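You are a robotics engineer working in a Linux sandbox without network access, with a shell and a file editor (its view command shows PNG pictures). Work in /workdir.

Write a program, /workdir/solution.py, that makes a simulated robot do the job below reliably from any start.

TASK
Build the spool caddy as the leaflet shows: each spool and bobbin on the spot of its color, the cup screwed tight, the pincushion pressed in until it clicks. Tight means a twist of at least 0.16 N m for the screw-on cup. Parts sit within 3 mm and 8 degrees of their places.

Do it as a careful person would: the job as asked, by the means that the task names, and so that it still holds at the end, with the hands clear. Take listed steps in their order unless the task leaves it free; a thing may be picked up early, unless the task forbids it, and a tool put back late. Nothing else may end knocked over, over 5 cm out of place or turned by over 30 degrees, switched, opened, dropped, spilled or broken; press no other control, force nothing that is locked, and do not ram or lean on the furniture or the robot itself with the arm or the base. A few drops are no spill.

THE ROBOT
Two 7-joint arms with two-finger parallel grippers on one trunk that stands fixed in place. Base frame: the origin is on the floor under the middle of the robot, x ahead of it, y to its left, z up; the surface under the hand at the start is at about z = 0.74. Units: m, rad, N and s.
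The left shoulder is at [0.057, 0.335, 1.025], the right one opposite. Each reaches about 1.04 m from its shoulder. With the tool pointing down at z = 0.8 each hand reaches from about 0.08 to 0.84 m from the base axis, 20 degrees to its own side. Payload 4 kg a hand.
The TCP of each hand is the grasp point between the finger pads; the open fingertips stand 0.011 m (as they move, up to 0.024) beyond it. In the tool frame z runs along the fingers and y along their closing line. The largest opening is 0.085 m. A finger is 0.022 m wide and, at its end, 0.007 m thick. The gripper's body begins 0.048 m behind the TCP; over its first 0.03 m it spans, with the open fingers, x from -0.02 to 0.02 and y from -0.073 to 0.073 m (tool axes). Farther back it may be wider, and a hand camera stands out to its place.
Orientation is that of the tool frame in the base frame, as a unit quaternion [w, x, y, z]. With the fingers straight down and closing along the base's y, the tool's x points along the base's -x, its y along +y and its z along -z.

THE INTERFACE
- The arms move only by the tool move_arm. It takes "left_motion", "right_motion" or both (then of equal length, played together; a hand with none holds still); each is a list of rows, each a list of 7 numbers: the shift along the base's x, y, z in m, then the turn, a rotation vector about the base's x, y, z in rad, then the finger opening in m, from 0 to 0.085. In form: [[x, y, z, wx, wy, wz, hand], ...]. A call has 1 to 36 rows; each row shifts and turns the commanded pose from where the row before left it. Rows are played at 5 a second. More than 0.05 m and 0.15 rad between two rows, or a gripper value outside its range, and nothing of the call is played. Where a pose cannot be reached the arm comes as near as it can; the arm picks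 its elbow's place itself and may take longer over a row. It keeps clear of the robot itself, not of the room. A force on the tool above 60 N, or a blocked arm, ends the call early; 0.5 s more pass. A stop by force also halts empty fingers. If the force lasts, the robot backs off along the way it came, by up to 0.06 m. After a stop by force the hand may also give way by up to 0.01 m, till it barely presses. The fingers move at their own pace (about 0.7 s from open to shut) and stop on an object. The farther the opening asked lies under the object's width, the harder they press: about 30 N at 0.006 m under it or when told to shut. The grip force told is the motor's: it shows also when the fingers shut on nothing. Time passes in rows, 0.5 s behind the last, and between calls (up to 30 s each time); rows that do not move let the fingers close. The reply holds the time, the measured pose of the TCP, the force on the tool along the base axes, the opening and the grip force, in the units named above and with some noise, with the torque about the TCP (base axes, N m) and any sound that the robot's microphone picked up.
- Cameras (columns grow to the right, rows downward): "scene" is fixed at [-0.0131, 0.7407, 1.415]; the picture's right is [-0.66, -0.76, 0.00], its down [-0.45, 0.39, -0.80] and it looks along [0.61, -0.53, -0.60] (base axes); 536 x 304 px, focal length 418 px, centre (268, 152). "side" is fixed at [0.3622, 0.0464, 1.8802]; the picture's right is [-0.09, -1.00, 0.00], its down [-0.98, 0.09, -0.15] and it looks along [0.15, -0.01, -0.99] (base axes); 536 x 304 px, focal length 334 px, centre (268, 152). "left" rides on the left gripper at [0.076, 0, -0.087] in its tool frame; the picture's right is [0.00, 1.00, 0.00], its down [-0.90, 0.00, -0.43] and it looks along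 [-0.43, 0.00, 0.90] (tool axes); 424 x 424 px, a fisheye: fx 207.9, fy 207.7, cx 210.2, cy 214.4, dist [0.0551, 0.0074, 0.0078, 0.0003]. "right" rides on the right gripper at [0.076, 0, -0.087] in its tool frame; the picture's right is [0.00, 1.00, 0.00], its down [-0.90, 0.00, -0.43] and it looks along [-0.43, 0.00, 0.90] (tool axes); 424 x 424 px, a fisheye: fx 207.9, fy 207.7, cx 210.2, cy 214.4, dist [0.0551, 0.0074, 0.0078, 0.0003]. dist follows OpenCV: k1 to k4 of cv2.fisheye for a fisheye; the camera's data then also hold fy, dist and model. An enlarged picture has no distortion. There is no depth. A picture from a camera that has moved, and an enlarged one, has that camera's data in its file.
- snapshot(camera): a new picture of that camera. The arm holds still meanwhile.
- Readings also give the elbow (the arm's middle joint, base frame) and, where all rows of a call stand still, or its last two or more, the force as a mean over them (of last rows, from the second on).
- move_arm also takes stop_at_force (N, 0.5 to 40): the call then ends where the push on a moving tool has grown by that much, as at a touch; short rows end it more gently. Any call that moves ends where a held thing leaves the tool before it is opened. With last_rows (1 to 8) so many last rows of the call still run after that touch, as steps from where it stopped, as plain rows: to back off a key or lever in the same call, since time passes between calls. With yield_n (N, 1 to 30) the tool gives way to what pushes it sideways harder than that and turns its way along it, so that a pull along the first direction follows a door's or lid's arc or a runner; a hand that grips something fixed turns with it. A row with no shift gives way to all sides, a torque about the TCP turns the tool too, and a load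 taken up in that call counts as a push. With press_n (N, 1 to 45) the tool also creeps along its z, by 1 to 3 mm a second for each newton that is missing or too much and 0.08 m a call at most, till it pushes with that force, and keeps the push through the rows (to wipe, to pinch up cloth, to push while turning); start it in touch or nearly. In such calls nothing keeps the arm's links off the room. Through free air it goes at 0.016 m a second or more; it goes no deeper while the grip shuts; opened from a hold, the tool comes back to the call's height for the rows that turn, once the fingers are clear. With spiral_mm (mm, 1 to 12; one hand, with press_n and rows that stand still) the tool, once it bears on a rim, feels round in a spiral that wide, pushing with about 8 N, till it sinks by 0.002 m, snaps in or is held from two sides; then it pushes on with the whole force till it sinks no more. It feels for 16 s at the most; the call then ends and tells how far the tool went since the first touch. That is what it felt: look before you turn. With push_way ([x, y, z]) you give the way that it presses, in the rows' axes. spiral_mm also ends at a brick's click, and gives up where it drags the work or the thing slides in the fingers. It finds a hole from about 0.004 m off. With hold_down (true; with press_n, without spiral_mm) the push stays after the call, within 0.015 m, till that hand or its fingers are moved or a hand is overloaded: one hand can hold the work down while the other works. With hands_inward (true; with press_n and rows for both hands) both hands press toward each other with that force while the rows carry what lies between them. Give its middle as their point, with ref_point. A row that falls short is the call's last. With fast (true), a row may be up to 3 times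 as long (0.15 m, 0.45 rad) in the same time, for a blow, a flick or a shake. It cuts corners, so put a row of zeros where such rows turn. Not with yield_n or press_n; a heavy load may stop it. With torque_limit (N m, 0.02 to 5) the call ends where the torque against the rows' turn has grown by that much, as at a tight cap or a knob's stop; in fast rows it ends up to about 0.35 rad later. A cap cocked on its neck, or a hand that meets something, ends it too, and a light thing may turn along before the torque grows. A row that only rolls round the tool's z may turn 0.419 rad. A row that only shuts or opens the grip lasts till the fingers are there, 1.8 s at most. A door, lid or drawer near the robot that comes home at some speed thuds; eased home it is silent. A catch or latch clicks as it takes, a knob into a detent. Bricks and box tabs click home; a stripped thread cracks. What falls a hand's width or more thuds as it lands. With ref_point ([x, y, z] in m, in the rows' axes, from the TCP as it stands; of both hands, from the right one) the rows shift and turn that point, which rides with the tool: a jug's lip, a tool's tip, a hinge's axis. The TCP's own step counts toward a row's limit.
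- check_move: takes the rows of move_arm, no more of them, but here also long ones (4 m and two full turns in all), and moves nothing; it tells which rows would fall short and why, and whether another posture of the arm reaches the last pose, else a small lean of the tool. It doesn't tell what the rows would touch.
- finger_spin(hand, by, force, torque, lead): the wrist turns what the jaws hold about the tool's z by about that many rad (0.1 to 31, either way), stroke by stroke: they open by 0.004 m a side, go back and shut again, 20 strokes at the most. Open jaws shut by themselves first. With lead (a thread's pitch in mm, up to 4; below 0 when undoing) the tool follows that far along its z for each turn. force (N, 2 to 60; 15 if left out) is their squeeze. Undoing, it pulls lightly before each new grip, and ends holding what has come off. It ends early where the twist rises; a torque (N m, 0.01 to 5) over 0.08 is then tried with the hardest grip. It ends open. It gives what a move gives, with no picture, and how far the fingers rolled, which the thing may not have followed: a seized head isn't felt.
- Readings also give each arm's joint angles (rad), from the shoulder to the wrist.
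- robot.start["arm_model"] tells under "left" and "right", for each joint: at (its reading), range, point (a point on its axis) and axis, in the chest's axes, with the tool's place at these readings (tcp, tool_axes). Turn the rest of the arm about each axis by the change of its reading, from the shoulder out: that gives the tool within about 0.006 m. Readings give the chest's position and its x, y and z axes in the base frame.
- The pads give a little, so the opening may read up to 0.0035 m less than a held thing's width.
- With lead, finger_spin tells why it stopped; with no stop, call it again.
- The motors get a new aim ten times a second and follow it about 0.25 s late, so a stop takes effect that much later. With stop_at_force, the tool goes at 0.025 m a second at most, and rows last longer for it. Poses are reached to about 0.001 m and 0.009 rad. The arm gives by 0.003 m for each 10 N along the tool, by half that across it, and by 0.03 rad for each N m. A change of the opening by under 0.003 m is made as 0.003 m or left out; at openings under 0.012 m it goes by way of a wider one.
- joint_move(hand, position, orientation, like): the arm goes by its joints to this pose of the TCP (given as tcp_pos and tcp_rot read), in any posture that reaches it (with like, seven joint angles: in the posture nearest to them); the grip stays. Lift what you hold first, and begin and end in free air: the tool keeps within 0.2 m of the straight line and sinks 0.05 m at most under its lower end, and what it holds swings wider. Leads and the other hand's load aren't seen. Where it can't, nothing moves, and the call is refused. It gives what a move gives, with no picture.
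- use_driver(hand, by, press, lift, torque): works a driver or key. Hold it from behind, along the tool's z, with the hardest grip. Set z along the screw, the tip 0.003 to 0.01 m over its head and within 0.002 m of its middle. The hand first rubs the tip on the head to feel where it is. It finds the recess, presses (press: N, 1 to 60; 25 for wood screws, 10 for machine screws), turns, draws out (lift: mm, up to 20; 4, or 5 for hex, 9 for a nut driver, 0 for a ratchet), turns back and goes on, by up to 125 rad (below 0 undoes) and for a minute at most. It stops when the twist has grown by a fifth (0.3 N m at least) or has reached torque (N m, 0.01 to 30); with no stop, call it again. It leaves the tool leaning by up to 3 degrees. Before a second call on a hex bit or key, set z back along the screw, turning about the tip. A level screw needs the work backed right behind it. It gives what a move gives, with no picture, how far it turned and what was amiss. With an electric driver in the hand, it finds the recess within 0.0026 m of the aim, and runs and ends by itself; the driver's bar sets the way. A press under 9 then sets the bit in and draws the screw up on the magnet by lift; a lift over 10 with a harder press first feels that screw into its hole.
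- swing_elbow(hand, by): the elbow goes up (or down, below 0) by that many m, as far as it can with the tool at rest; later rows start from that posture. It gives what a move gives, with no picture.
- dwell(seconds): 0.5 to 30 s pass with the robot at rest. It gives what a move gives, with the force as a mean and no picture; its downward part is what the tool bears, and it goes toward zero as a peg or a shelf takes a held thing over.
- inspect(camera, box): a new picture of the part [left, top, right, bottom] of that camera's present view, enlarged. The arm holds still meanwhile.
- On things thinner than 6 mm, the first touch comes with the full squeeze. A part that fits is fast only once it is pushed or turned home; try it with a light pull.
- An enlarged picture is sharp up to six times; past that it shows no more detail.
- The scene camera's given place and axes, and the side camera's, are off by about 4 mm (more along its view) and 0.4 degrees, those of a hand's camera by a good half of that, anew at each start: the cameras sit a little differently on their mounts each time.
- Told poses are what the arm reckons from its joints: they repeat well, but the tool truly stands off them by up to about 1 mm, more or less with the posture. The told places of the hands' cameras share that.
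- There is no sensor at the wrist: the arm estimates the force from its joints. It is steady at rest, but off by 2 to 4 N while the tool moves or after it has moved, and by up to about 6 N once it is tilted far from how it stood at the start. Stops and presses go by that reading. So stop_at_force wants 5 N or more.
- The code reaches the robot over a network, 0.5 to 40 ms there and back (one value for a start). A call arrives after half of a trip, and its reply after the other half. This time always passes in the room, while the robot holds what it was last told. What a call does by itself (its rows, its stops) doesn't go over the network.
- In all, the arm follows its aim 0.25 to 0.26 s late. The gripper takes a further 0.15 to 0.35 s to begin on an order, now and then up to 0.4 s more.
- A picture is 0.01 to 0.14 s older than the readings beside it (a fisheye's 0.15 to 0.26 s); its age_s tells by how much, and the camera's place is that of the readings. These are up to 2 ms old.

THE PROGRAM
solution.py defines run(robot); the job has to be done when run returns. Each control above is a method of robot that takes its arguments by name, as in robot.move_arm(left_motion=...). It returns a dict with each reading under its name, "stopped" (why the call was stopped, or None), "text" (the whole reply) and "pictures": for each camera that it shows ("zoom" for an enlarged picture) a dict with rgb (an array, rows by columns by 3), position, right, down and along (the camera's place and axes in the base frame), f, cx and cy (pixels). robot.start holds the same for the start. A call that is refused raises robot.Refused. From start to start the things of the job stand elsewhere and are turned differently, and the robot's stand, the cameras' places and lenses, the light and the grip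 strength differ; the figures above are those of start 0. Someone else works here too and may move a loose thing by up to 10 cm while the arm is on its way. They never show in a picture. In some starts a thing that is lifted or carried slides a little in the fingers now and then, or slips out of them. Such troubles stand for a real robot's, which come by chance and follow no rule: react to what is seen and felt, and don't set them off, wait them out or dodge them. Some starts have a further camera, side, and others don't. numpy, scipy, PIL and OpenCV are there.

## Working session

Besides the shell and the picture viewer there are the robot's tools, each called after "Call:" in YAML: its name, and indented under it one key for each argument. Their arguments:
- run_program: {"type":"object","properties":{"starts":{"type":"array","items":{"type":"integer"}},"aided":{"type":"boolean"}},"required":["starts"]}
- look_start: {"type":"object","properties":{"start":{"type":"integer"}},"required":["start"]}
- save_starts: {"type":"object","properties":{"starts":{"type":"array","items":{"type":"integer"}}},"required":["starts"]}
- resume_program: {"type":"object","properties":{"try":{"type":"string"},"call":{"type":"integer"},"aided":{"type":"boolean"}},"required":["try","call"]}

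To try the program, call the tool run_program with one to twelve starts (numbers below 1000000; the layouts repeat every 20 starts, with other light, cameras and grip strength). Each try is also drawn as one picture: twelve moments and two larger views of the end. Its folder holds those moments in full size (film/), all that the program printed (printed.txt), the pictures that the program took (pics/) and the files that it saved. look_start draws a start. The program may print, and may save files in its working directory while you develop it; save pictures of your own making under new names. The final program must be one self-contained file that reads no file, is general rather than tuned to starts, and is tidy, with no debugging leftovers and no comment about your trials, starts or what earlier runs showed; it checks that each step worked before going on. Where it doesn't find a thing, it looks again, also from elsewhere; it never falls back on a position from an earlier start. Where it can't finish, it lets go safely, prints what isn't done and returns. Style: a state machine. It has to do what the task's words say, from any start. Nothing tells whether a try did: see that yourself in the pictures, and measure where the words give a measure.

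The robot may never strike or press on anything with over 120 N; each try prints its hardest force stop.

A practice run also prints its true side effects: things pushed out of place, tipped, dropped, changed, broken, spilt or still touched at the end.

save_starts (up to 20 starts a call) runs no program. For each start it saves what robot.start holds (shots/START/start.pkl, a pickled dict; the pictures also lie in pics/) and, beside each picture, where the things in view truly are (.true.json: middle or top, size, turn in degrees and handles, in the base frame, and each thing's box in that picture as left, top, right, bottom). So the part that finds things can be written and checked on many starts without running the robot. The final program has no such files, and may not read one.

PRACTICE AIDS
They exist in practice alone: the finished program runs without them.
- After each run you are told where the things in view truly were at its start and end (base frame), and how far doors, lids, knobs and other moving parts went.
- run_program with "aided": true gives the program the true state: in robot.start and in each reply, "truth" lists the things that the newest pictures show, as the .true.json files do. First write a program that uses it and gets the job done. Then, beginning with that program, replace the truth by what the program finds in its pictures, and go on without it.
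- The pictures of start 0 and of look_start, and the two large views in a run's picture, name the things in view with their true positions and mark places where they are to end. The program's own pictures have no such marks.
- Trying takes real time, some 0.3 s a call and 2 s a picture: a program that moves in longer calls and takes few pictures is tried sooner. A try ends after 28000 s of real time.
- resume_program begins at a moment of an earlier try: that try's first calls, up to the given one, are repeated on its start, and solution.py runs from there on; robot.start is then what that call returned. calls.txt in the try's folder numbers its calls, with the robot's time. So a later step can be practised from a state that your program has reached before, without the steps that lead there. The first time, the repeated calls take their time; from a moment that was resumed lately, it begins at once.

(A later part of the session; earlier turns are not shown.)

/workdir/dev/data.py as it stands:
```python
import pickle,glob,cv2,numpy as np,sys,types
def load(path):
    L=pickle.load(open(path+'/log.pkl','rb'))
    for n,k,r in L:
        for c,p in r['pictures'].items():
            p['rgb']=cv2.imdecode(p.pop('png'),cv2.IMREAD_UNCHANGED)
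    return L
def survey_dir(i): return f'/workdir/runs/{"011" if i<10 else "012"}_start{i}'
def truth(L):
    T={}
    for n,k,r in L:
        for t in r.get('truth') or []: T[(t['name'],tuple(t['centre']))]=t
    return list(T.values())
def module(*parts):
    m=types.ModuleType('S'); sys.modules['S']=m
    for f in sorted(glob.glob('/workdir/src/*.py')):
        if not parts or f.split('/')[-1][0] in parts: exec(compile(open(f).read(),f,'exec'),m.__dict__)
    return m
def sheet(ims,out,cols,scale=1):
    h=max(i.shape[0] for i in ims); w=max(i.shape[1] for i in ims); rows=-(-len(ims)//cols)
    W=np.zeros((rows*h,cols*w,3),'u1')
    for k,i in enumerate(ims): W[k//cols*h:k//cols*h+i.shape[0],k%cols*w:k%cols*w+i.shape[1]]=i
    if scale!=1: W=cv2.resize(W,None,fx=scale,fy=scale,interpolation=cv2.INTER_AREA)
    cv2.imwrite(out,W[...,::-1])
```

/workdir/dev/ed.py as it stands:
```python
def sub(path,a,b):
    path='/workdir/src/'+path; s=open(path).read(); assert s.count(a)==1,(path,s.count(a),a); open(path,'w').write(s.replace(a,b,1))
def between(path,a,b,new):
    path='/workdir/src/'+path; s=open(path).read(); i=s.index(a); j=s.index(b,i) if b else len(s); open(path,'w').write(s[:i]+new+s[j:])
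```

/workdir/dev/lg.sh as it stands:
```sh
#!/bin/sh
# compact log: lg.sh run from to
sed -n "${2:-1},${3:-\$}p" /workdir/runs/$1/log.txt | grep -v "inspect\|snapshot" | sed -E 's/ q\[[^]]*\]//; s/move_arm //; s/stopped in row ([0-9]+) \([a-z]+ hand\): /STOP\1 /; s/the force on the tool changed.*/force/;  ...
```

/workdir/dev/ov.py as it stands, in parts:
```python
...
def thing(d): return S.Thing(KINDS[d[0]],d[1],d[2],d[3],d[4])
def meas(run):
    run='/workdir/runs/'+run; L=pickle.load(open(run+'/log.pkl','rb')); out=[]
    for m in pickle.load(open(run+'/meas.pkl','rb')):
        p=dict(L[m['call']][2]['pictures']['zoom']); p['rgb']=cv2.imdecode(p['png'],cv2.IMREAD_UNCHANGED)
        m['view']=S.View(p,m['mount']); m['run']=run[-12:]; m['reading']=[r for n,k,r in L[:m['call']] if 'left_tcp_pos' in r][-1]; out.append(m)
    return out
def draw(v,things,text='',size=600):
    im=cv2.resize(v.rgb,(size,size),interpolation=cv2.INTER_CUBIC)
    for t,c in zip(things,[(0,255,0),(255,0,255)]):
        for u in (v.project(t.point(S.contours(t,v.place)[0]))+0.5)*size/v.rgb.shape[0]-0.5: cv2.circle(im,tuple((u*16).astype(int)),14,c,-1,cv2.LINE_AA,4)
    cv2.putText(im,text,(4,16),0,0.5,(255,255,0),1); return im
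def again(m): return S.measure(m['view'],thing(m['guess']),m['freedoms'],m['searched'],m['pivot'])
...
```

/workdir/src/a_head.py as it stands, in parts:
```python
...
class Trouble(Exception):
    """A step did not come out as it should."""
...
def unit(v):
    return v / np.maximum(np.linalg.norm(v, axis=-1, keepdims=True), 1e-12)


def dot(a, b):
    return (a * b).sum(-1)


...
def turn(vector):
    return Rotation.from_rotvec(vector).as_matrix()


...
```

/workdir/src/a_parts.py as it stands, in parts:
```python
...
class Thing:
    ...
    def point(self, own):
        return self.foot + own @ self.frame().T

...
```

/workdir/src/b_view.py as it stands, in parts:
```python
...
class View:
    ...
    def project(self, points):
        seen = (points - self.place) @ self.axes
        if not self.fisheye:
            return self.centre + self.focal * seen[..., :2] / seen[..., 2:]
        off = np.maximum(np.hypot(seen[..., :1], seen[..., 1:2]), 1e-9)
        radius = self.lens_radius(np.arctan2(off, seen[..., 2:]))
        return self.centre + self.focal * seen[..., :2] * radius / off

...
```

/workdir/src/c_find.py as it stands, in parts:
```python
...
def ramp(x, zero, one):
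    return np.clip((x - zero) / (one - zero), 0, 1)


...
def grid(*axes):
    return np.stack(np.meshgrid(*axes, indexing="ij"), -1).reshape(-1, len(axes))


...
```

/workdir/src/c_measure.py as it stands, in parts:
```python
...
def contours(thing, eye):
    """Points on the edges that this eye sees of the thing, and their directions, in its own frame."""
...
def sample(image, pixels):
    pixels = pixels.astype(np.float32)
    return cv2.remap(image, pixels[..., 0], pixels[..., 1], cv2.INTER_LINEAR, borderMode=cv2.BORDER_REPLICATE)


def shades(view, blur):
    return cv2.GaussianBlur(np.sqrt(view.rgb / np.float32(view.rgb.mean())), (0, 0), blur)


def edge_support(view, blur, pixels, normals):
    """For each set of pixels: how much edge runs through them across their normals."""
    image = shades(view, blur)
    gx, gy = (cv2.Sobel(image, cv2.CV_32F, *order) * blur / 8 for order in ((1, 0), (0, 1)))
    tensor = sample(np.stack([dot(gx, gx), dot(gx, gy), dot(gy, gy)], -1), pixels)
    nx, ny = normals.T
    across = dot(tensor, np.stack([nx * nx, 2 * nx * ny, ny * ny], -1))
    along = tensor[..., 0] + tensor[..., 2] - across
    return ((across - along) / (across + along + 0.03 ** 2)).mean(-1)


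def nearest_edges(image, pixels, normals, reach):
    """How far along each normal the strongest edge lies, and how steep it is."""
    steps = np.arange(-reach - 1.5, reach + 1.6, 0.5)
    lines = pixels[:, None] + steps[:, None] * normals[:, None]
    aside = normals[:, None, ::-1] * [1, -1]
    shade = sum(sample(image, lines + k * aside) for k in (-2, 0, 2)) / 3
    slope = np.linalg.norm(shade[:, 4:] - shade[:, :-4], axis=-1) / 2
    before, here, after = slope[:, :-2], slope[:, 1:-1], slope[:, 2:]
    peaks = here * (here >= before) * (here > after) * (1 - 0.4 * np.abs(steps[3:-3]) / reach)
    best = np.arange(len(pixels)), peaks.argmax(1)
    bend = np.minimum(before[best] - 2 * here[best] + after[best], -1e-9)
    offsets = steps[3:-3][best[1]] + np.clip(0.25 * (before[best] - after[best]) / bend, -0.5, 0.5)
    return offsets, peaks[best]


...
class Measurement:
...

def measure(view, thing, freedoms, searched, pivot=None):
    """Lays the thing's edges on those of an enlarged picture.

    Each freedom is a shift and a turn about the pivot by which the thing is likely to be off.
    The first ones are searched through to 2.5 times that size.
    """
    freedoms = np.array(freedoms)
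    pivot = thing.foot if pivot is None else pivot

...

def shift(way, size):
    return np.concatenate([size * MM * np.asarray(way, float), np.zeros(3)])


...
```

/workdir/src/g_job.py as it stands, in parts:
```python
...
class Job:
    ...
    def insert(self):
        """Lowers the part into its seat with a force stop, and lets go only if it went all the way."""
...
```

```bash
cd /workdir && grep -n "== choose" runs/016_start0/log.txt | head -3; dev/lg.sh 016_start0 42 125
```

```text
39:== choose None left
272:== choose pin right
303:== choose pin left
    M pin q=0.75 d=[-2.8, -1.8, -0.1] at=[0.6056, 0.2368, 0.7459] ax=[-0.006, 0.013] dyaw=0.000
== grip pin left
  #32 l n=3  t=77.8 p[0.6062, 0.2376, 0.886] F[0.1, 0.9, -0.3] Tz0.08 op0.0163 g0.1  
  #33 l n=3 {'saf': 8} t=81.4 p[0.6051, 0.2379, 0.8167] F[0.1, 0.1, 0.1] Tz0.2 op0.0163 g0.1  
  #34 l n=1  t=82.7 p[0.6057, 0.2372, 0.8168] F[-0.1, 0.6, -0.9] Tz0.1 op0.0061 g28.3  
  #35 l n=6  t=84.4 p[0.6055, 0.2377, 0.8872] F[1.0, 2.3, -0.2] Tz0.12 op0.0061 g28.3  
== aim pin left load z=0.8164
  #36 l n=20  t=89.1 p[0.57, 0.1063, 0.8884] F[-0.1, 0.9, 0.0] Tz0.24 op0.0061 g28.2  
    M pin q=0.31 d=[1.5, -0.5, 4.0] at=[0.571, 0.106, 0.8216] ax=[-0.02, 0.011] dyaw=0.000
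    M hole q=1.00 d=[0.1, -0.3, 0.1] at=[0.5839, 0.0995, 0.7621] ax=[0.0, 0.0] dyaw=0.000
== insert pin left load z=0.8216
  #40 l n=4  t=90.7 p[0.5843, 0.0996, 0.8503] F[1.3, 2.7, -0.3] Tz0.26 op0.0061 g28.4  
  #41 l n=2 {'saf': 8} t=92.1 p[0.585, 0.0995, 0.8325] F[0.9, 1.1, 0.3] Tz0.37 op0.0061 g28.7  
  #42 l n=8 {'saf': 8} t=94.3 p[0.5835, 0.0986, 0.8185] F[0.0, 1.2, 0.8] Tz0.3 op0.0061 g28.5 STOP8 force
  #43 l n=6  t=96.1 p[0.5836, 0.0987, 0.8891] F[0.4, 1.5, -0.3] Tz0.15 op0.0061 g28.4  
== aim pin left load z=0.8223
  #44 l n=3  t=97.3 p[0.5707, 0.1058, 0.8852] F[-0.6, 0.8, -0.4] Tz0.15 op0.0061 g29.3  
    M pin q=0.42 d=[3.0, -1.4, 0.4] at=[0.5733, 0.105, 0.8188] ax=[-0.05, 0.022] dyaw=-0.000
    M hole q=1.00 d=[0.2, -0.4, -0.0] at=[0.5841, 0.099, 0.762] ax=[0.0, 0.0] dyaw=0.000
== insert pin left load z=0.8188
  #48 l n=4  t=98.9 p[0.5848, 0.0985, 0.85] F[0.4, 2.3, 0.3] Tz0.19 op0.0061 g28.2  
  #49 l n=2 {'saf': 8} t=100.3 p[0.5843, 0.0984, 0.8322] F[-1.0, 1.5, 3.6] Tz0.17 op0.0061 g28.4  
  #50 l n=8 {'saf': 8} t=101.7 p[0.586, 0.0989, 0.8322] F[-0.8, 1.9, 0.9] Tz0.21 op0.0054 g28.3 STOP5 force
  #51 l n=6  t=103.5 p[0.5849, 0.0989, 0.9019] F[1.1, 2.1, -1.9] Tz0.11 op0.0054 g28.6  
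== aim pin left load z=0.8355
  #52 l n=3  t=104.7 p[0.5852, 0.098, 0.8843] F[-0.8, 3.4, -0.1] Tz0.06 op0.0054 g28.1  
    M pin q=0.44 d=[-3.5, 2.0, -0.1] at=[0.5809, 0.1006, 0.8178] ax=[0.063, -0.029] dyaw=-0.000
    M hole q=1.00 d=[0.2, 0.4, -0.1] at=[0.5843, 0.0995, 0.7619] ax=[0.0, 0.0] dyaw=0.000
== insert pin left load z=0.8178
  #56 l n=3  t=106.1 p[0.5848, 0.0978, 0.8505] F[0.0, 1.2, -0.1] Tz0.13 op0.0054 g28.0  
  #57 l n=2 {'saf': 8} t=107.5 p[0.585, 0.098, 0.8325] F[0.5, 1.5, -0.3] Tz0.26 op0.0054 g28.2  
  #58 l n=8 {'saf': 8} t=109.8 p[0.5849, 0.098, 0.8182] F[0.6, 1.1, 0.3] Tz0.27 op0.0054 g28.0 STOP8 force
  #59 l n=6  t=111.6 p[0.5849, 0.0976, 0.8887] F[0.0, 1.7, 0.7] Tz0.05 op0.0054 g28.6  
== aim pin left load z=0.8220
  #60 l n=3  t=112.8 p[0.571, 0.1058, 0.8845] F[0.8, 0.7, 0.1] Tz0.01 op0.0054 g28.3  
    M pin q=0.43 d=[1.3, -0.6, 0.2] at=[0.572, 0.1058, 0.818] ax=[-0.021, 0.012] dyaw=0.000
    M hole q=1.00 d=[-0.3, -0.2, -0.0] at=[0.584, 0.0993, 0.762] ax=[0.0, 0.0] dyaw=0.000
== insert pin left load z=0.8180
  #64 l n=3  t=114.2 p[0.585, 0.0994, 0.8494] F[1.4, 1.6, 0.6] Tz0.25 op0.0054 g28.2  
  #65 l n=2 {'saf': 8} t=115.6 p[0.5854, 0.0998, 0.8323] F[0.5, 0.2, 0.4] Tz0.18 op0.0054 g28.2  
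  #66 l n=8 {'saf': 8} t=117.9 p[0.5852, 0.0978, 0.818] F[0.6, 1.2, 0.6] Tz0.23 op0.0054 g28.5 STOP8 force
  #67 l n=6  t=119.6 p[0.5856, 0.0982, 0.8889] F[0.3, 1.3, 0.2] Tz-0.01 op0.0054 g28.1  
!! insert (pin): it does not go into its seat
== recover pin left load z=0.8224
== survey pin left load z=0.8224
  #68 l n=17  t=123.5 p[0.4201, 0.45, 1.0796] F[-1.5, -0.6, -0.9] Tz0.0 op0.0054 g28.8  
  #69 l n=3  t=124.7 p[0.4201, 0.45, 1.0794] F[-1.6, -0.6, -0.8] Tz0.0 op0.0054 g28.6  
  #71 l n=12  t=127.7 p[0.5203, 0.0997, 1.0795] F[-0.2, 0.7, -1.6] Tz0.13 op0.0054 g28.2  
  #73 l n=11  t=130.4 p[0.7203, 0.3806, 1.0798] F[0.0, 0.8, -1.2] Tz0.07 op0.0054 g28.4  
  #75 l n=10  t=133.0 p[0.4204, 0.4499, 1.0794] F[1.0, 1.5, -0.5] Tz-0.1 op0.0054 g28.7  
  #76 r n=3  t=134.1 p[0.42, -0.4502, 1.0796] F[-1.5, -0.9, 2.0] Tz-0.36 op0.0853 g0.1  
  #78 r n=12  t=137.1 p[0.5201, -0.0994, 1.0796] F[-2.4, -2.3, 0.2] Tz-0.04 op0.0853 g0.1  
  #80 r n=11  t=139.9 p[0.7201, -0.3803, 1.0797] F[-3.2, 0.0, 0.7] Tz-0.24 op0.0853 g0.0  
  #82 r n=10  t=143.0 p[0.4202, -0.4492, 1.0801] F[-0.7, -0.6, 2.8] Tz-0.03 op0.0853 g0.0  
   map [('leaflet', [0.819, 0.132]), ('base', [0.653, 0.1]), ('rack', [0.608, 0.311]), ('pin', [0.605, 0.237]), ('red spool', [0.669, 0.328]), ('yellow spool', [0.683, 0.
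== aim pin left load z=1.0157
  #83 l n=14  t=146.5 p[0.5832, 0.0982, 0.8843] F[0.3, 2.0, -1.0] Tz0.28 op0.0054 g28.2  
    M pin q=0.43 d=[1.3, -0.6, 0.0] at=[0.5842, 0.0987, 0.8178] ax=[-0.022, 0.005] dyaw=-0.000
    M hole q=1.00 d=[0.1, 0.3, -0.0] at=[0.5841, 0.0995, 0.762] ax=[0.0, 0.0] dyaw=0.000
== insert pin left load z=0.8178
  #87 l n=3  t=147.9 p[0.5829, 0.098, 0.8498] F[1.0, 2.1, -0.2] Tz0.43 op0.0054 g28.4  
```

```bash
cd /workdir && cat > dev/drops.py <<'E'
import sys,pickle,numpy as np,glob
for run in sys.argv[1:]:
    L=pickle.load(open(run+'/log.pkl','rb'))
    for i,(n,k,r) in enumerate(L):
        if (r.get('stopped') and 'left the tool' in r['stopped']) or r.get('heard'):
            h=k.get('hand') or ('left' if 'left_motion' in k else 'right')
            print(run[-8:],i,r.get('time'),h,r.get(h+'_tcp_pos'),r.get(h+'_opening'),r.get(h+'_grip_force'),(r.get('stopped') or '')[:60],r.get('heard'))
E
python3 dev/drops.py runs/016*
```

```text
6_start0 177 260.1 left [0.5822, 0.1101, 0.8882] 0.0 23.8 stopped in row 13 (left hand): the held thing left the tool; thud
6_start0 294 429.7 left [0.5815, 0.4113, 1.0799] 0.0 24.1 stopped in row 4 (left hand): the held thing left the tool;  thud, thud
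6_start0 409 619.3 right [0.5893, 0.0196, 0.9424] 0.0 24.5 stopped in row 9 (right hand): the held thing left the tool; thud
6_start1 485 898.3 left [0.6732, 0.1397, 0.9369] 0.0511 25.4 stopped in row 5 (left hand): the force on the tool changed  snap
6_start1 576 1091.2 left [0.4196, 0.4506, 1.0842] 0.0515 25.8  pop, thud
_start10 766 1252.0 left [0.3856, 0.0588, 0.8806] 0.0308 1.6 stopped in row 13 (left hand): the held thing left the tool; thud
_start11 501 906.4 left [0.6478, 0.1032, 0.9597] 0.0 22.4  snap
_start12 474 877.2 right [0.6839, -0.0446, 0.9332] 0.0519 36.4 stopped in row 5 (right hand): the force on the tool changed snap
6_start4 614 1084.1 left [0.7202, 0.3808, 1.0798] 0.0299 1.6 stopped in row 11 (left hand): the held thing left the tool; thud
6_start6 528 920.8 left [0.6102, -0.094, 0.9616] 0.0 35.1  snap
6_start7 234 390.1 right [0.7502, -0.1154, 0.8533] 0.0 21.2 stopped in row 6 (right hand): the held thing left the tool; None
6_start7 361 592.5 left [0.5993, -0.0635, 0.9413] 0.0 21.7 stopped in row 11 (left hand): the held thing left the tool; thud
6_start7 557 987.8 left [0.716, 0.0807, 0.9608] 0.0 19.1  snap
6_start8 250 349.3 left [0.4388, 0.4015, 1.0555] 0.0 34.6 stopped in row 15 (left hand): the held thing left the tool; thud, thud
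6_start8 591 982.7 left [0.5982, 0.0037, 0.9321] 0.0515 41.2 stopped in row 5 (left hand): the force on the tool changed  snap
6_start9 276 460.0 left [0.4341, -0.2392, 0.8517] 0.0 28.3 stopped in row 6 (left hand): the held thing left the tool;  None
6_start9 521 930.2 left [0.6458, -0.0155, 0.9607] 0.0 24.7  snap
```

```bash
cd /workdir && cat > tmp/h1.py <<'E'
import sys; sys.path.insert(0,'/workdir/dev')
from ov import *
ims=[]
for i in (0,3,4,5,8,11,1,6,7,9,10,12):
    ms=[m for m in meas(f'016_start{i}') if m['guess'][0]=='pin' and m['state']=='aim' and m['guess'][2][2]>0.77]
    print(i,[round(m['quality'],2) for m in ms][:14])
    m=min(ms[:2] if i in(0,3,8) else ms,key=lambda m:m['quality'])
    r=again(m); ims.append(draw(m['view'],[r.thing],f"{i} #{m['call']} q{r.quality:.2f} {(r.thing.foot-m['guess'][2])*1000}",480))
sheet(ims,'/workdir/tmp/a.png',4)
E
python3 tmp/h1.py
```

```text
0 [np.float64(0.31), np.float64(0.42), np.float64(0.44), np.float64(0.43), np.float64(0.43), np.float64(0.43), np.float64(0.47), np.float64(0.46), np.float64(0.41), np.float64(0.32), np.float64(0.33), np.float64(0.39), np.float64(0.69), np.float64(0.74)]
3 [np.float64(0.34), np.float64(0.35), np.float64(0.41), np.float64(0.39), np.float64(0.36), np.float64(0.36), np.float64(0.4), np.float64(0.31), np.float64(0.31), np.float64(0.38), np.float64(0.47), np.float64(0.68), np.float64(0.32), np.float64(0.68)]
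4 [np.float64(0.53), np.float64(0.37), np.float64(0.71), np.float64(0.75), np.float64(0.75), np.float64(0.3), np.float64(0.25), np.float64(0.3), np.float64(0.27), np.float64(0.61)]
5 [np.float64(0.72), np.float64(0.72), np.float64(0.72), np.float64(0.25), np.float64(0.33), np.float64(0.45), np.float64(0.34), np.float64(0.33), np.float64(0.38), np.float64(0.24), np.float64(0.19), np.float64(0.22), np.float64(0.25), np.float64(0.69)]
8 [np.float64(0.39), np.float64(0.39), np.float64(0.68), np.float64(0.69), np.float64(0.66), np.float64(0.65), np.float64(0.36), np.float64(0.42), np.float64(0.36), np.float64(0.43), np.float64(0.41), np.float64(0.47), np.float64(0.37), np.float64(0.39)]
11 [np.float64(0.39), np.float64(0.69), np.float64(0.27), np.float64(0.75), np.float64(0.74), np.float64(0.28), np.float64(0.74), np.float64(0.54)]
1 [np.float64(0.76), np.float64(0.73), np.float64(0.61), np.float64(0.68), np.float64(0.69)]
6 [np.float64(0.42), np.float64(0.45), np.float64(0.58), np.float64(0.61), np.float64(0.58), np.float64(0.73), np.float64(0.35), np.float64(0.35), np.float64(0.7), np.float64(0.7)]
7 [np.float64(0.69), np.float64(0.69), np.float64(0.64), np.float64(0.55), np.float64(0.78)]
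9 [np.float64(0.35), np.float64(0.69), np.float64(0.64), np.float64(0.69), np.float64(0.64), np.float64(0.63)]
10 [np.float64(0.64), np.float64(0.74), np.float64(0.65), np.float64(0.52), np.float64(0.72)]
12 [np.float64(0.59), np.float64(0.69), np.float64(0.82), np.float64(0.69), np.float64(0.72), np.float64(0.71), np.float64(0.7)]
```

View /workdir/tmp/a.png

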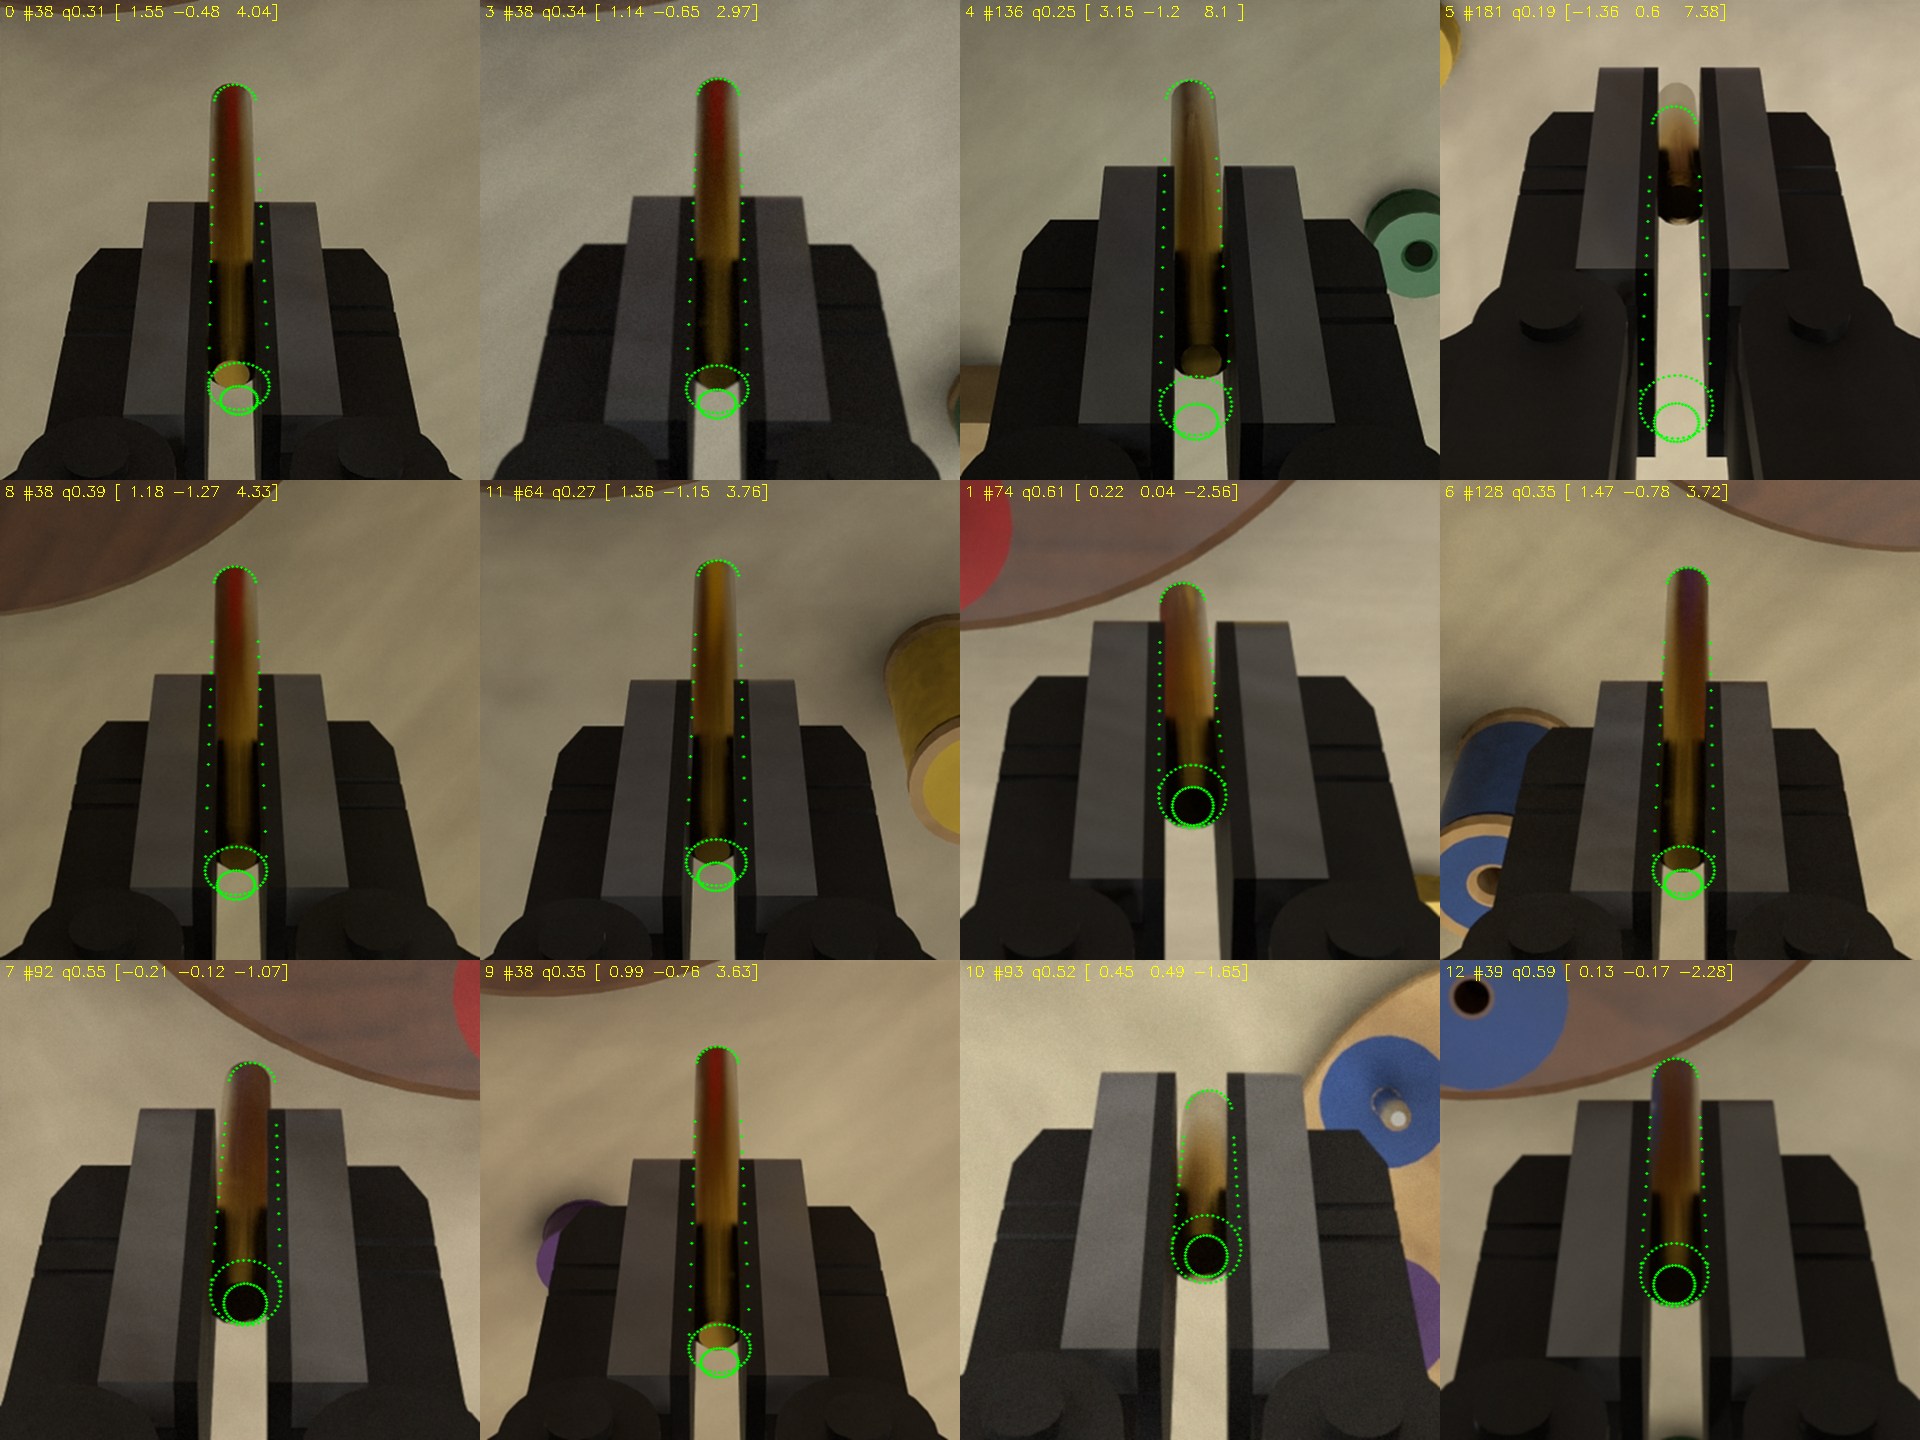

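```bash
cd /workdir && python3 - <<'E'
import sys; sys.path.insert(0,'dev')
from ed import *
between('c_measure.py','def edge_support','def nearest_edges','''def edge_tensor(view, blur):
    image = shades(view, blur)
    gx, gy = (cv2.Sobel(image, cv2.CV_32F, *order) * blur / 8 for order in ((1, 0), (0, 1)))
    return np.stack([dot(gx, gx), dot(gx, gy), dot(gy, gy)], -1)


def edge_support(tensor, pixels, normals):
    """For each set of pixels: how much edge runs through them across their normals."""
    tensor, (nx, ny) = sample(tensor, pixels), normals.T
    across = dot(tensor, np.stack([nx * nx, 2 * nx * ny, ny * ny], -1))
    along = tensor[..., 0] + tensor[..., 2] - across
    return ((across - along) / (across + along + 0.03 ** 2)).mean(-1)


''')
between('c_measure.py','def measure(','def shift(','''class Fit:
    """Lays a thing's edges on those of an enlarged picture.

    Each freedom is a shift and a turn about the pivot by which the thing is likely to be off.
    The first ones are searched through to 2.5 times that size.
    """

    def __init__(self, view, thing, freedoms, searched, pivot=None):
        self.view, self.thing, self.freedoms, self.searched = view, thing, np.array(freedoms), searched
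        self.pivot = thing.foot if pivot is None else pivot
        self.image, self.tensors = shades(view, 1.0), {}

    def moved(self, amounts):
        motion = amounts @ self.freedoms
        return self.thing.moved(motion[:3], turn(motion[3:]), self.pivot)

    def outline(self, amounts):
        """The edge points that are in the picture, their pixels, their normals and how the freedoms move them."""
        view, guess = self.view, self.moved(amounts)
        points, ways = contours(guess, view.place)
        pixels = view.project(guess.point(points))
        normals = unit(view.project(guess.point(points + 1e-4 * ways)) - pixels)[:, ::-1] * [1, -1]
        slopes = np.array([view.project(self.moved(amounts + 0.1 * step).point(points)) - pixels
                           for step in np.eye(len(amounts))]) * 10
        inside = ((pixels > 3) & (pixels < view.rgb.shape[0] - 4)).all(1)
        if inside.sum() < 20:
            raise Trouble(f"the {self.thing} is out of the picture")
        return points[inside], pixels[inside], normals[inside], slopes[:, inside]

    def candidates(self, amounts, span, count, keep):
        """The best peaks of edge support in a grid round these amounts."""
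        _, pixels, normals, slopes = self.outline(amounts)
        trials, step = grid(*[np.linspace(-span, span, count)] * self.searched), 2 * span / (count - 1)
        slopes = slopes[:self.searched]
        blur = round(float(np.clip(0.6 * step * np.abs(slopes).mean(1).max(), 1.2, 4)), 1)
        if blur not in self.tensors:
            self.tensors[blur] = edge_tensor(self.view, blur)
        support = edge_support(self.tensors[blur], pixels + np.tensordot(trials, slopes, 1), normals)
        support -= 0.004 * dot(trials, trials)
        for _ in range(keep):
            best = trials[np.argmax(support)]
            support[np.abs(trials - best).max(1) < 1.5 * step] = -np.inf
            yield amounts + np.pad(best, (0, len(amounts) - self.searched))

    def refined(self, amounts):
        """Least squares from these amounts on: (merit, measurement)."""
        amounts = next(self.candidates(amounts, 0.3, 7, 1))
        for reach in (4, 3, 2):
            points, pixels, normals, slopes = self.outline(amounts)
            offsets, steepness = nearest_edges(self.image, pixels, normals, reach)
            pulls, change = dot(slopes, normals).T, np.zeros(len(amounts))
            for _ in range(6):
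                misses = offsets - pulls @ change
                weights = ramp(steepness, 0.004, 0.02) / (1 + (misses / 0.7) ** 2) / 1.5 ** 2
                change = np.linalg.solve(pulls.T @ (weights[:, None] * pulls) + np.eye(len(amounts)),
                                         pulls.T @ (weights * offsets) - amounts)
            amounts = amounts + change
        good = (np.abs(misses) < 1.5) & (steepness > 0.008)
        found = Measurement(self.moved(amounts), good.mean(), self.view, points[good],
                            (pixels + offsets[:, None] * normals)[good], normals[good])
        return found.quality - 0.008 * amounts @ amounts, found

    def best(self):
        unmoved = np.zeros(len(self.freedoms))
        starts = [unmoved, *self.candidates(unmoved, 2.5, 31 if self.searched < 3 else 19, 5)]
        return max(map(self.refined, starts), key=lambda result: result[0])[1]


def measure(view, thing, freedoms, searched, pivot=None):
    return Fit(view, thing, freedoms, searched, pivot).best()


''')
E
cat > dev/re.py <<'E'
E
rm dev/re.py
cat > tmp/h2.py <<'E'
import sys,time; sys.path.insert(0,'/workdir/dev')
from ov import *
from collections import defaultdict
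Q=defaultdict(list); t0=time.time(); n=0
for i in (0,3,4,5,8,11,1,6,7,9,10,12):
    prev=None
    for m in meas(f'016_start{i}'):
        held=m['state']=='aim' and prev is not None and prev['state']=='approach'
        prev=m
        if not held: continue
        r=again(m); n+=1; d=(r.thing.foot-m['guess'][2])*1000
        Q[m['guess'][0]].append(r.quality)
        ts=[t for t in m['reading'].get('truth') or [] if np.linalg.norm(np.array(t['centre'][:2])-r.thing.foot[:2])<0.01 and abs(t['foot_top_z'][0]-r.thing.foot[2])<0.03]
        tz=(ts[0]['foot_top_z'][0]-m['guess'][2][2])*1000 if ts else np.nan
        if np.linalg.norm(d)>2.2 or r.quality<0.5 or abs(tz)>2: print(i,m['call'],m['guess'][:2],'q %.2f was %.2f'%(r.quality,m['quality']),d,r.thing.axis[:2],'true dz %.1f'%tz,ts[0]['tilt'] if ts else '')
for k in Q: print(k,len(Q[k]),np.percentile(Q[k],[0,10,50,90]))
print((time.time()-t0)/n)
E
python3 tmp/h2.py
```

```text
0 38 ('pin', 'red') q 0.46 was 0.31 [0.25 0.2  1.09] [ 0.01 -0.  ] true dz 0.4 0
0 600 ('pincushion', 'red') q 0.90 was 0.90 [-0.03  0.24  2.59] [0.01 0.  ] true dz nan 
4 118 ('pin', 'purple') q 0.48 was 0.30 [ 0.04 -0.17 -0.54] [ 0. -0.] true dz 0.5 0
4 347 ('bobbin', 'red') q 0.33 was 0.33 [-0.64 -0.48  6.37] [ 0.01 -0.  ] true dz 0.4 4
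4 532 ('pincushion', 'red') q 0.65 was 0.65 [-0.21  0.04  4.3 ] [0.01 0.  ] true dz nan 
5 74 ('pin', 'green') q 0.72 was 0.72 [ 0.59 -0.2  -2.39] [-0.  0.] true dz 0.2 0
8 571 ('pincushion', 'red') q 0.90 was 0.88 [-0.27 -0.38  2.89] [ 0.02 -0.01] true dz nan 
1 74 ('pin', 'green') q 0.63 was 0.61 [ 0.16  0.04 -2.77] [-0.    0.01] true dz -0.6 0
6 310 ('bobbin', 'red') q 0.48 was 0.41 [-0.71 -0.29 -2.03] [0.01 0.  ] true dz 0.2 0
7 218 ('column', 'walnut') q 0.80 was 0.80 [ 3.43 -1.29 -9.53] [-0.04  0.01] true dz nan 
10 38 ('pin', 'red') q 0.64 was 0.64 [ 0.4  -0.64 -2.15] [-0.01  0.  ] true dz 0.4 0
10 75 ('pin', 'green') q 0.66 was 0.65 [-0.12 -0.08 -2.74] [-0.01 -0.01] true dz -0.1 1
10 486 ('pincushion', 'red') q 0.78 was 0.72 [0.33 0.05 2.69] [0.01 0.  ] true dz -0.0 0
12 39 ('pin', 'red') q 0.60 was 0.59 [ 0.12 -0.17 -2.29] [-0. -0.] true dz 0.3 0
12 113 ('pin', 'purple') q 0.71 was 0.72 [ 0.02 -2.56 -3.49] [0.   0.05] true dz -0.1 0
pin 60 [0.46 0.6  0.69 0.75]
spool 47 [0.8  0.83 0.87 0.91]
column 10 [0.78 0.79 0.84 0.89]
deck 10 [0.58 0.68 0.75 0.82]
bobbin 51 [0.33 0.82 0.88 0.94]
cup 10 [0.81 0.85 0.89 0.95]
pincushion 10 [0.65 0.76 0.85 0.91]
0.1412911391017413
```

```bash
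cd /workdir && for i in 0 10 6; do n=$(grep -n "== approach pincushion" runs/016_start$i/log.txt | head -1 | cut -d: -f1); dev/lg.sh 016_start$i $((n-3)) $((n+32)) | cut -c1-130; echo; done
```

```text
    M cup q=0.90 d=[-0.0, 0.2, 0.2] at=[0.6532, 0.1002, 0.8772] ax=[0.0, 0.0] dyaw=0.000
== choose cup left
== approach pincushion left
  #591 l n=16  t=1024.2 p[0.7713, 0.4598, 0.8461] F[-1.5, 0.1, -1.1] Tz-0.05 op0.066 g0.0  
    M pincushion q=0.62 d=[1.2, 3.6, 0.1] at=[0.7732, 0.4641, 0.7401] ax=[0.0, 0.0] dyaw=0.000
== grip pincushion left
  #594 l n=3  t=1025.5 p[0.7722, 0.4632, 0.8456] F[-2.0, 0.5, -0.3] Tz0.09 op0.066 g0.1  
  #595 l n=3 {'saf': 8} t=1029.0 p[0.7721, 0.4629, 0.7759] F[-0.2, 0.9, -0.4] Tz0.19 op0.066 g0.1  
  #596 l n=1  t=1030.6 p[0.7721, 0.4629, 0.7763] F[-0.4, 0.8, -0.7] Tz0.2 op0.0517 g29.4  
  #597 l n=6  t=1032.3 p[0.7728, 0.4627, 0.8468] F[-1.1, 0.8, -1.1] Tz-0.03 op0.0517 g29.8  
== aim pincushion left load z=0.8105
  #598 l n=19  t=1036.8 p[0.5348, 0.0694, 1.0019] F[0.7, 1.0, -0.8] Tz0.16 op0.0517 g29.9  
    M pincushion q=0.90 d=[-0.0, 0.2, 2.5] at=[0.5365, 0.07, 0.9682] ax=[0.008, 0.004] dyaw=-0.000
    M cup q=0.90 d=[0.3, 0.3, -0.0] at=[0.6531, 0.0999, 0.877] ax=[0.0, 0.0] dyaw=0.000
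== insert pincushion left load z=0.9682
  #602 l n=6  t=1038.7 p[0.6522, 0.0991, 0.9692] F[-1.0, 0.7, -0.6] Tz0.14 op0.0517 g29.8  
  #603 l n=2 {'saf': 8} t=1040.5 p[0.6517, 0.0992, 0.9433] F[-2.1, 0.8, -0.1] Tz0.27 op0.0517 g29.7  
  #604 l n=5 {'saf': 8} t=1042.0 p[0.6518, 0.0993, 0.9347] F[0.5, 1.0, 5.9] Tz0.29 op0.0517 g29.7  
  #605 l n=6  t=1043.8 p[0.6514, 0.0998, 1.0004] F[-0.7, 0.8, -0.4] Tz0.34 op0.0517 g29.6  
== aim pincushion left load z=0.9667
  #606 l n=6  t=1045.6 p[0.5367, 0.0649, 1.0009] F[0.8, -0.4, -0.2] Tz0.24 op0.0517 g29.6  
    M pincushion q=0.90 d=[0.1, 0.4, 0.2] at=[0.5386, 0.0662, 0.9674] ax=[0.009, 0.001] dyaw=0.000
    M cup q=0.89 d=[-0.0, -0.0, -0.1] at=[0.6531, 0.0998, 0.8769] ax=[0.0, 0.0] dyaw=0.000
== insert pincushion left load z=0.9674
  #610 l n=6  t=1047.5 p[0.6514, 0.0991, 0.9682] F[0.0, 1.0, -1.3] Tz0.02 op0.0517 g29.2  
  #611 l n=2 {'saf': 8} t=1049.3 p[0.6516, 0.0989, 0.9431] F[1.6, 0.7, 0.3] Tz0.3 op0.0517 g30.2  
  #612 l n=5 {'saf': 8} t=1050.7 p[0.6516, 0.0988, 0.9348] F[0.8, 1.0, 1.8] Tz0.34 op0.0517 g29.9 STOP5 force

    M cup q=0.87 d=[0.3, 1.8, 0.4] at=[0.7266, 0.0096, 0.8774] ax=[0.0, 0.0] dyaw=0.000
== choose cup right
  #476 r n=18  t=872.7 p[0.4208, -0.4498, 1.0795] F[0.1, -0.7, 1.3] Tz0.11 op0.0848 g0.0  
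== approach pincushion left
  #477 l n=13  t=875.9 p[0.7098, 0.5086, 0.8457] F[-0.4, -1.7, 1.4] Tz-0.05 op0.0664 g0.1  
    M pincushion q=0.68 d=[3.2, 3.9, 0.1] at=[0.8105, 0.4689, 0.7401] ax=[0.0, 0.0] dyaw=0.000
== grip pincushion left
  #480 l n=5  t=877.5 p[0.8083, 0.4698, 0.8459] F[-0.3, 0.0, 0.7] Tz0.02 op0.0664 g0.1  
  #481 l n=3 {'saf': 8} t=881.1 p[0.8083, 0.4699, 0.7757] F[0.6, -0.3, 1.4] Tz-0.08 op0.0664 g0.1  
  #482 l n=1  t=882.8 p[0.8084, 0.47, 0.7761] F[0.5, -0.4, 1.4] Tz-0.09 op0.052 g37.4  
  #483 l n=6  t=884.5 p[0.8084, 0.4691, 0.8469] F[-0.6, -0.7, -0.1] Tz0.01 op0.052 g37.6  
== aim pincushion left load z=0.8108
  #484 l n=14  t=887.9 p[0.6288, 0.0548, 1.0031] F[-0.2, -0.4, -0.6] Tz-0.06 op0.052 g37.6  
    M pincushion q=0.72 d=[0.3, 0.0, 2.7] at=[0.6313, 0.0536, 0.9697] ax=[0.01, 0.0] dyaw=-0.000
    M cup q=0.87 d=[1.0, 2.0, 0.4] at=[0.727, 0.0098, 0.8774] ax=[0.0, 0.0] dyaw=0.000
== insert pincushion left load z=0.9697
  #488 l n=5  t=889.6 p[0.7242, 0.0112, 0.9685] F[-0.4, -1.5, -0.3] Tz0.06 op0.052 g38.0  
  #489 l n=2 {'saf': 8} t=892.0 p[0.7239, 0.011, 0.9434] F[-0.2, -1.1, 1.9] Tz0.08 op0.052 g37.5  
  #490 l n=5 {'saf': 8} t=893.5 p[0.725, 0.0106, 0.9405] F[-1.5, -1.6, 1.2] Tz0.12 op0.052 g37.7 STOP5 force
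  #491 l n=6  t=896.0 p[0.7248, 0.0109, 1.0092] F[1.1, 0.4, 1.0] Tz-0.16 op0.052 g37.6  
== aim pincushion left load z=0.9759
  #492 l n=5  t=898.3 p[0.6398, 0.0728, 1.0011] F[0.1, -1.3, -1.1] Tz-0.13 op0.052 g37.5  
    M pincushion q=0.80 d=[0.0, -0.2, -0.1] at=[0.6425, 0.0709, 0.9677] ax=[0.002, -0.002] dyaw=-0.000
    M cup q=0.88 d=[0.0, -0.3, 0.4] at=[0.727, 0.0095, 0.8774] ax=[0.0, 0.0] dyaw=0.000
== insert pincushion left load z=0.9677
  #496 l n=5  t=900.0 p[0.7249, 0.0111, 0.9697] F[-0.5, 1.1, 0.6] Tz-0.09 op0.052 g37.4  
  #497 l n=2 {'saf': 8} t=901.7 p[0.7247, 0.0112, 0.9436] F[-0.2, -1.6, -0.3] Tz0.07 op0.052 g37.7  
  #498 l n=5 {'saf': 8} t=903.2 p[0.7241, 0.0112, 0.9395] F[1.0, -0.5, -0.4] Tz-0.01 op0.052 g37.4 STOP5 force

    M cup q=0.96 d=[0.4, 0.4, 0.1] at=[0.6103, -0.0964, 0.8771] ax=[0.0, 0.0] dyaw=0.000
== choose cup right
  #456 r n=13  t=828.7 p[0.4201, -0.45, 1.0805] F[1.1, -0.1, 1.2] Tz-0.04 op0.0852 g0.0  
== approach pincushion left
  #457 l n=11  t=831.5 p[0.369, 0.3203, 0.8463] F[-0.8, 0.8, 1.4] Tz0.19 op0.0664 g0.1  
    M pincushion q=0.88 d=[-0.9, -1.5, 0.2] at=[0.3654, 0.3188, 0.7402] ax=[0.0, 0.0] dyaw=0.000
== grip pincushion left
  #460 l n=3  t=832.7 p[0.3679, 0.3184, 0.8463] F[-1.6, 0.8, 1.4] Tz0.1 op0.0664 g0.2  
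  #461 l n=3 {'saf': 8} t=836.2 p[0.3675, 0.3185, 0.7762] F[-1.9, -0.3, 0.7] Tz0.14 op0.0664 g0.0  
  #462 l n=1  t=837.8 p[0.3676, 0.3185, 0.7765] F[-1.9, -0.1, 1.0] Tz0.17 op0.052 g44.7  
  #463 l n=6  t=839.5 p[0.3673, 0.3185, 0.8465] F[-2.1, 1.3, 0.3] Tz0.06 op0.052 g44.5  
== aim pincushion left load z=0.8100
  #464 l n=21  t=844.3 p[0.6106, -0.1103, 1.0045] F[0.5, 0.8, 1.4] Tz0.0 op0.052 g44.8  
    M pincushion q=0.88 d=[0.0, -0.4, -0.3] at=[0.6109, -0.1129, 0.9677] ax=[-0.005, 0.035] dyaw=-0.000
    M cup q=0.93 d=[0.8, 1.6, 0.1] at=[0.6102, -0.0971, 0.8771] ax=[0.0, 0.0] dyaw=0.000
== insert pincushion left load z=0.9677
  #468 l n=3  t=845.6 p[0.6104, -0.093, 0.9715] F[0.5, -0.6, 0.8] Tz-0.02 op0.052 g44.0  
  #469 l n=2 {'saf': 8} t=847.3 p[0.6106, -0.0935, 0.9456] F[0.4, -0.2, 1.3] Tz0.17 op0.052 g44.4  
  #470 l n=5 {'saf': 8} t=848.9 p[0.6113, -0.0945, 0.9426] F[0.1, -0.5, 1.5] Tz-0.03 op0.052 g45.2 STOP5 force
  #471 l n=6  t=850.6 p[0.6105, -0.0947, 1.0118] F[-1.0, 0.0, 0.6] Tz0.04 op0.052 g44.3  
== aim pincushion left load z=0.9749
  #472 l n=3  t=851.7 p[0.6125, -0.109, 1.0034] F[-1.1, 0.1, 0.8] Tz-0.01 op0.052 g45.0  
    M pincushion q=0.90 d=[-0.1, 0.1, 0.3] at=[0.6126, -0.1103, 0.9668] ax=[-0.002, 0.005] dyaw=-0.000
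    M cup q=0.93 d=[-0.0, 0.0, 0.3] at=[0.6102, -0.0971, 0.8773] ax=[0.0, 0.0] dyaw=0.000
== insert pincushion left load z=0.9668
  #476 l n=3  t=853.0 p[0.61, -0.0946, 0.9717] F[0.2, -0.4, 1.4] Tz0.04 op0.052 g44.7  
  #477 l n=2 {'saf': 8} t=854.7 p[0.6104, -0.0948, 0.9454] F[-1.4, -0.6, 1.3] Tz0.29 op0.052 g44.8  
  #478 l n=5 {'saf': 8} t=856.1 p[0.6114, -0.0935, 0.9429] F[-1.8, -0.3, 2.5] Tz0.24 op0.052 g44.5 STOP5 force
```

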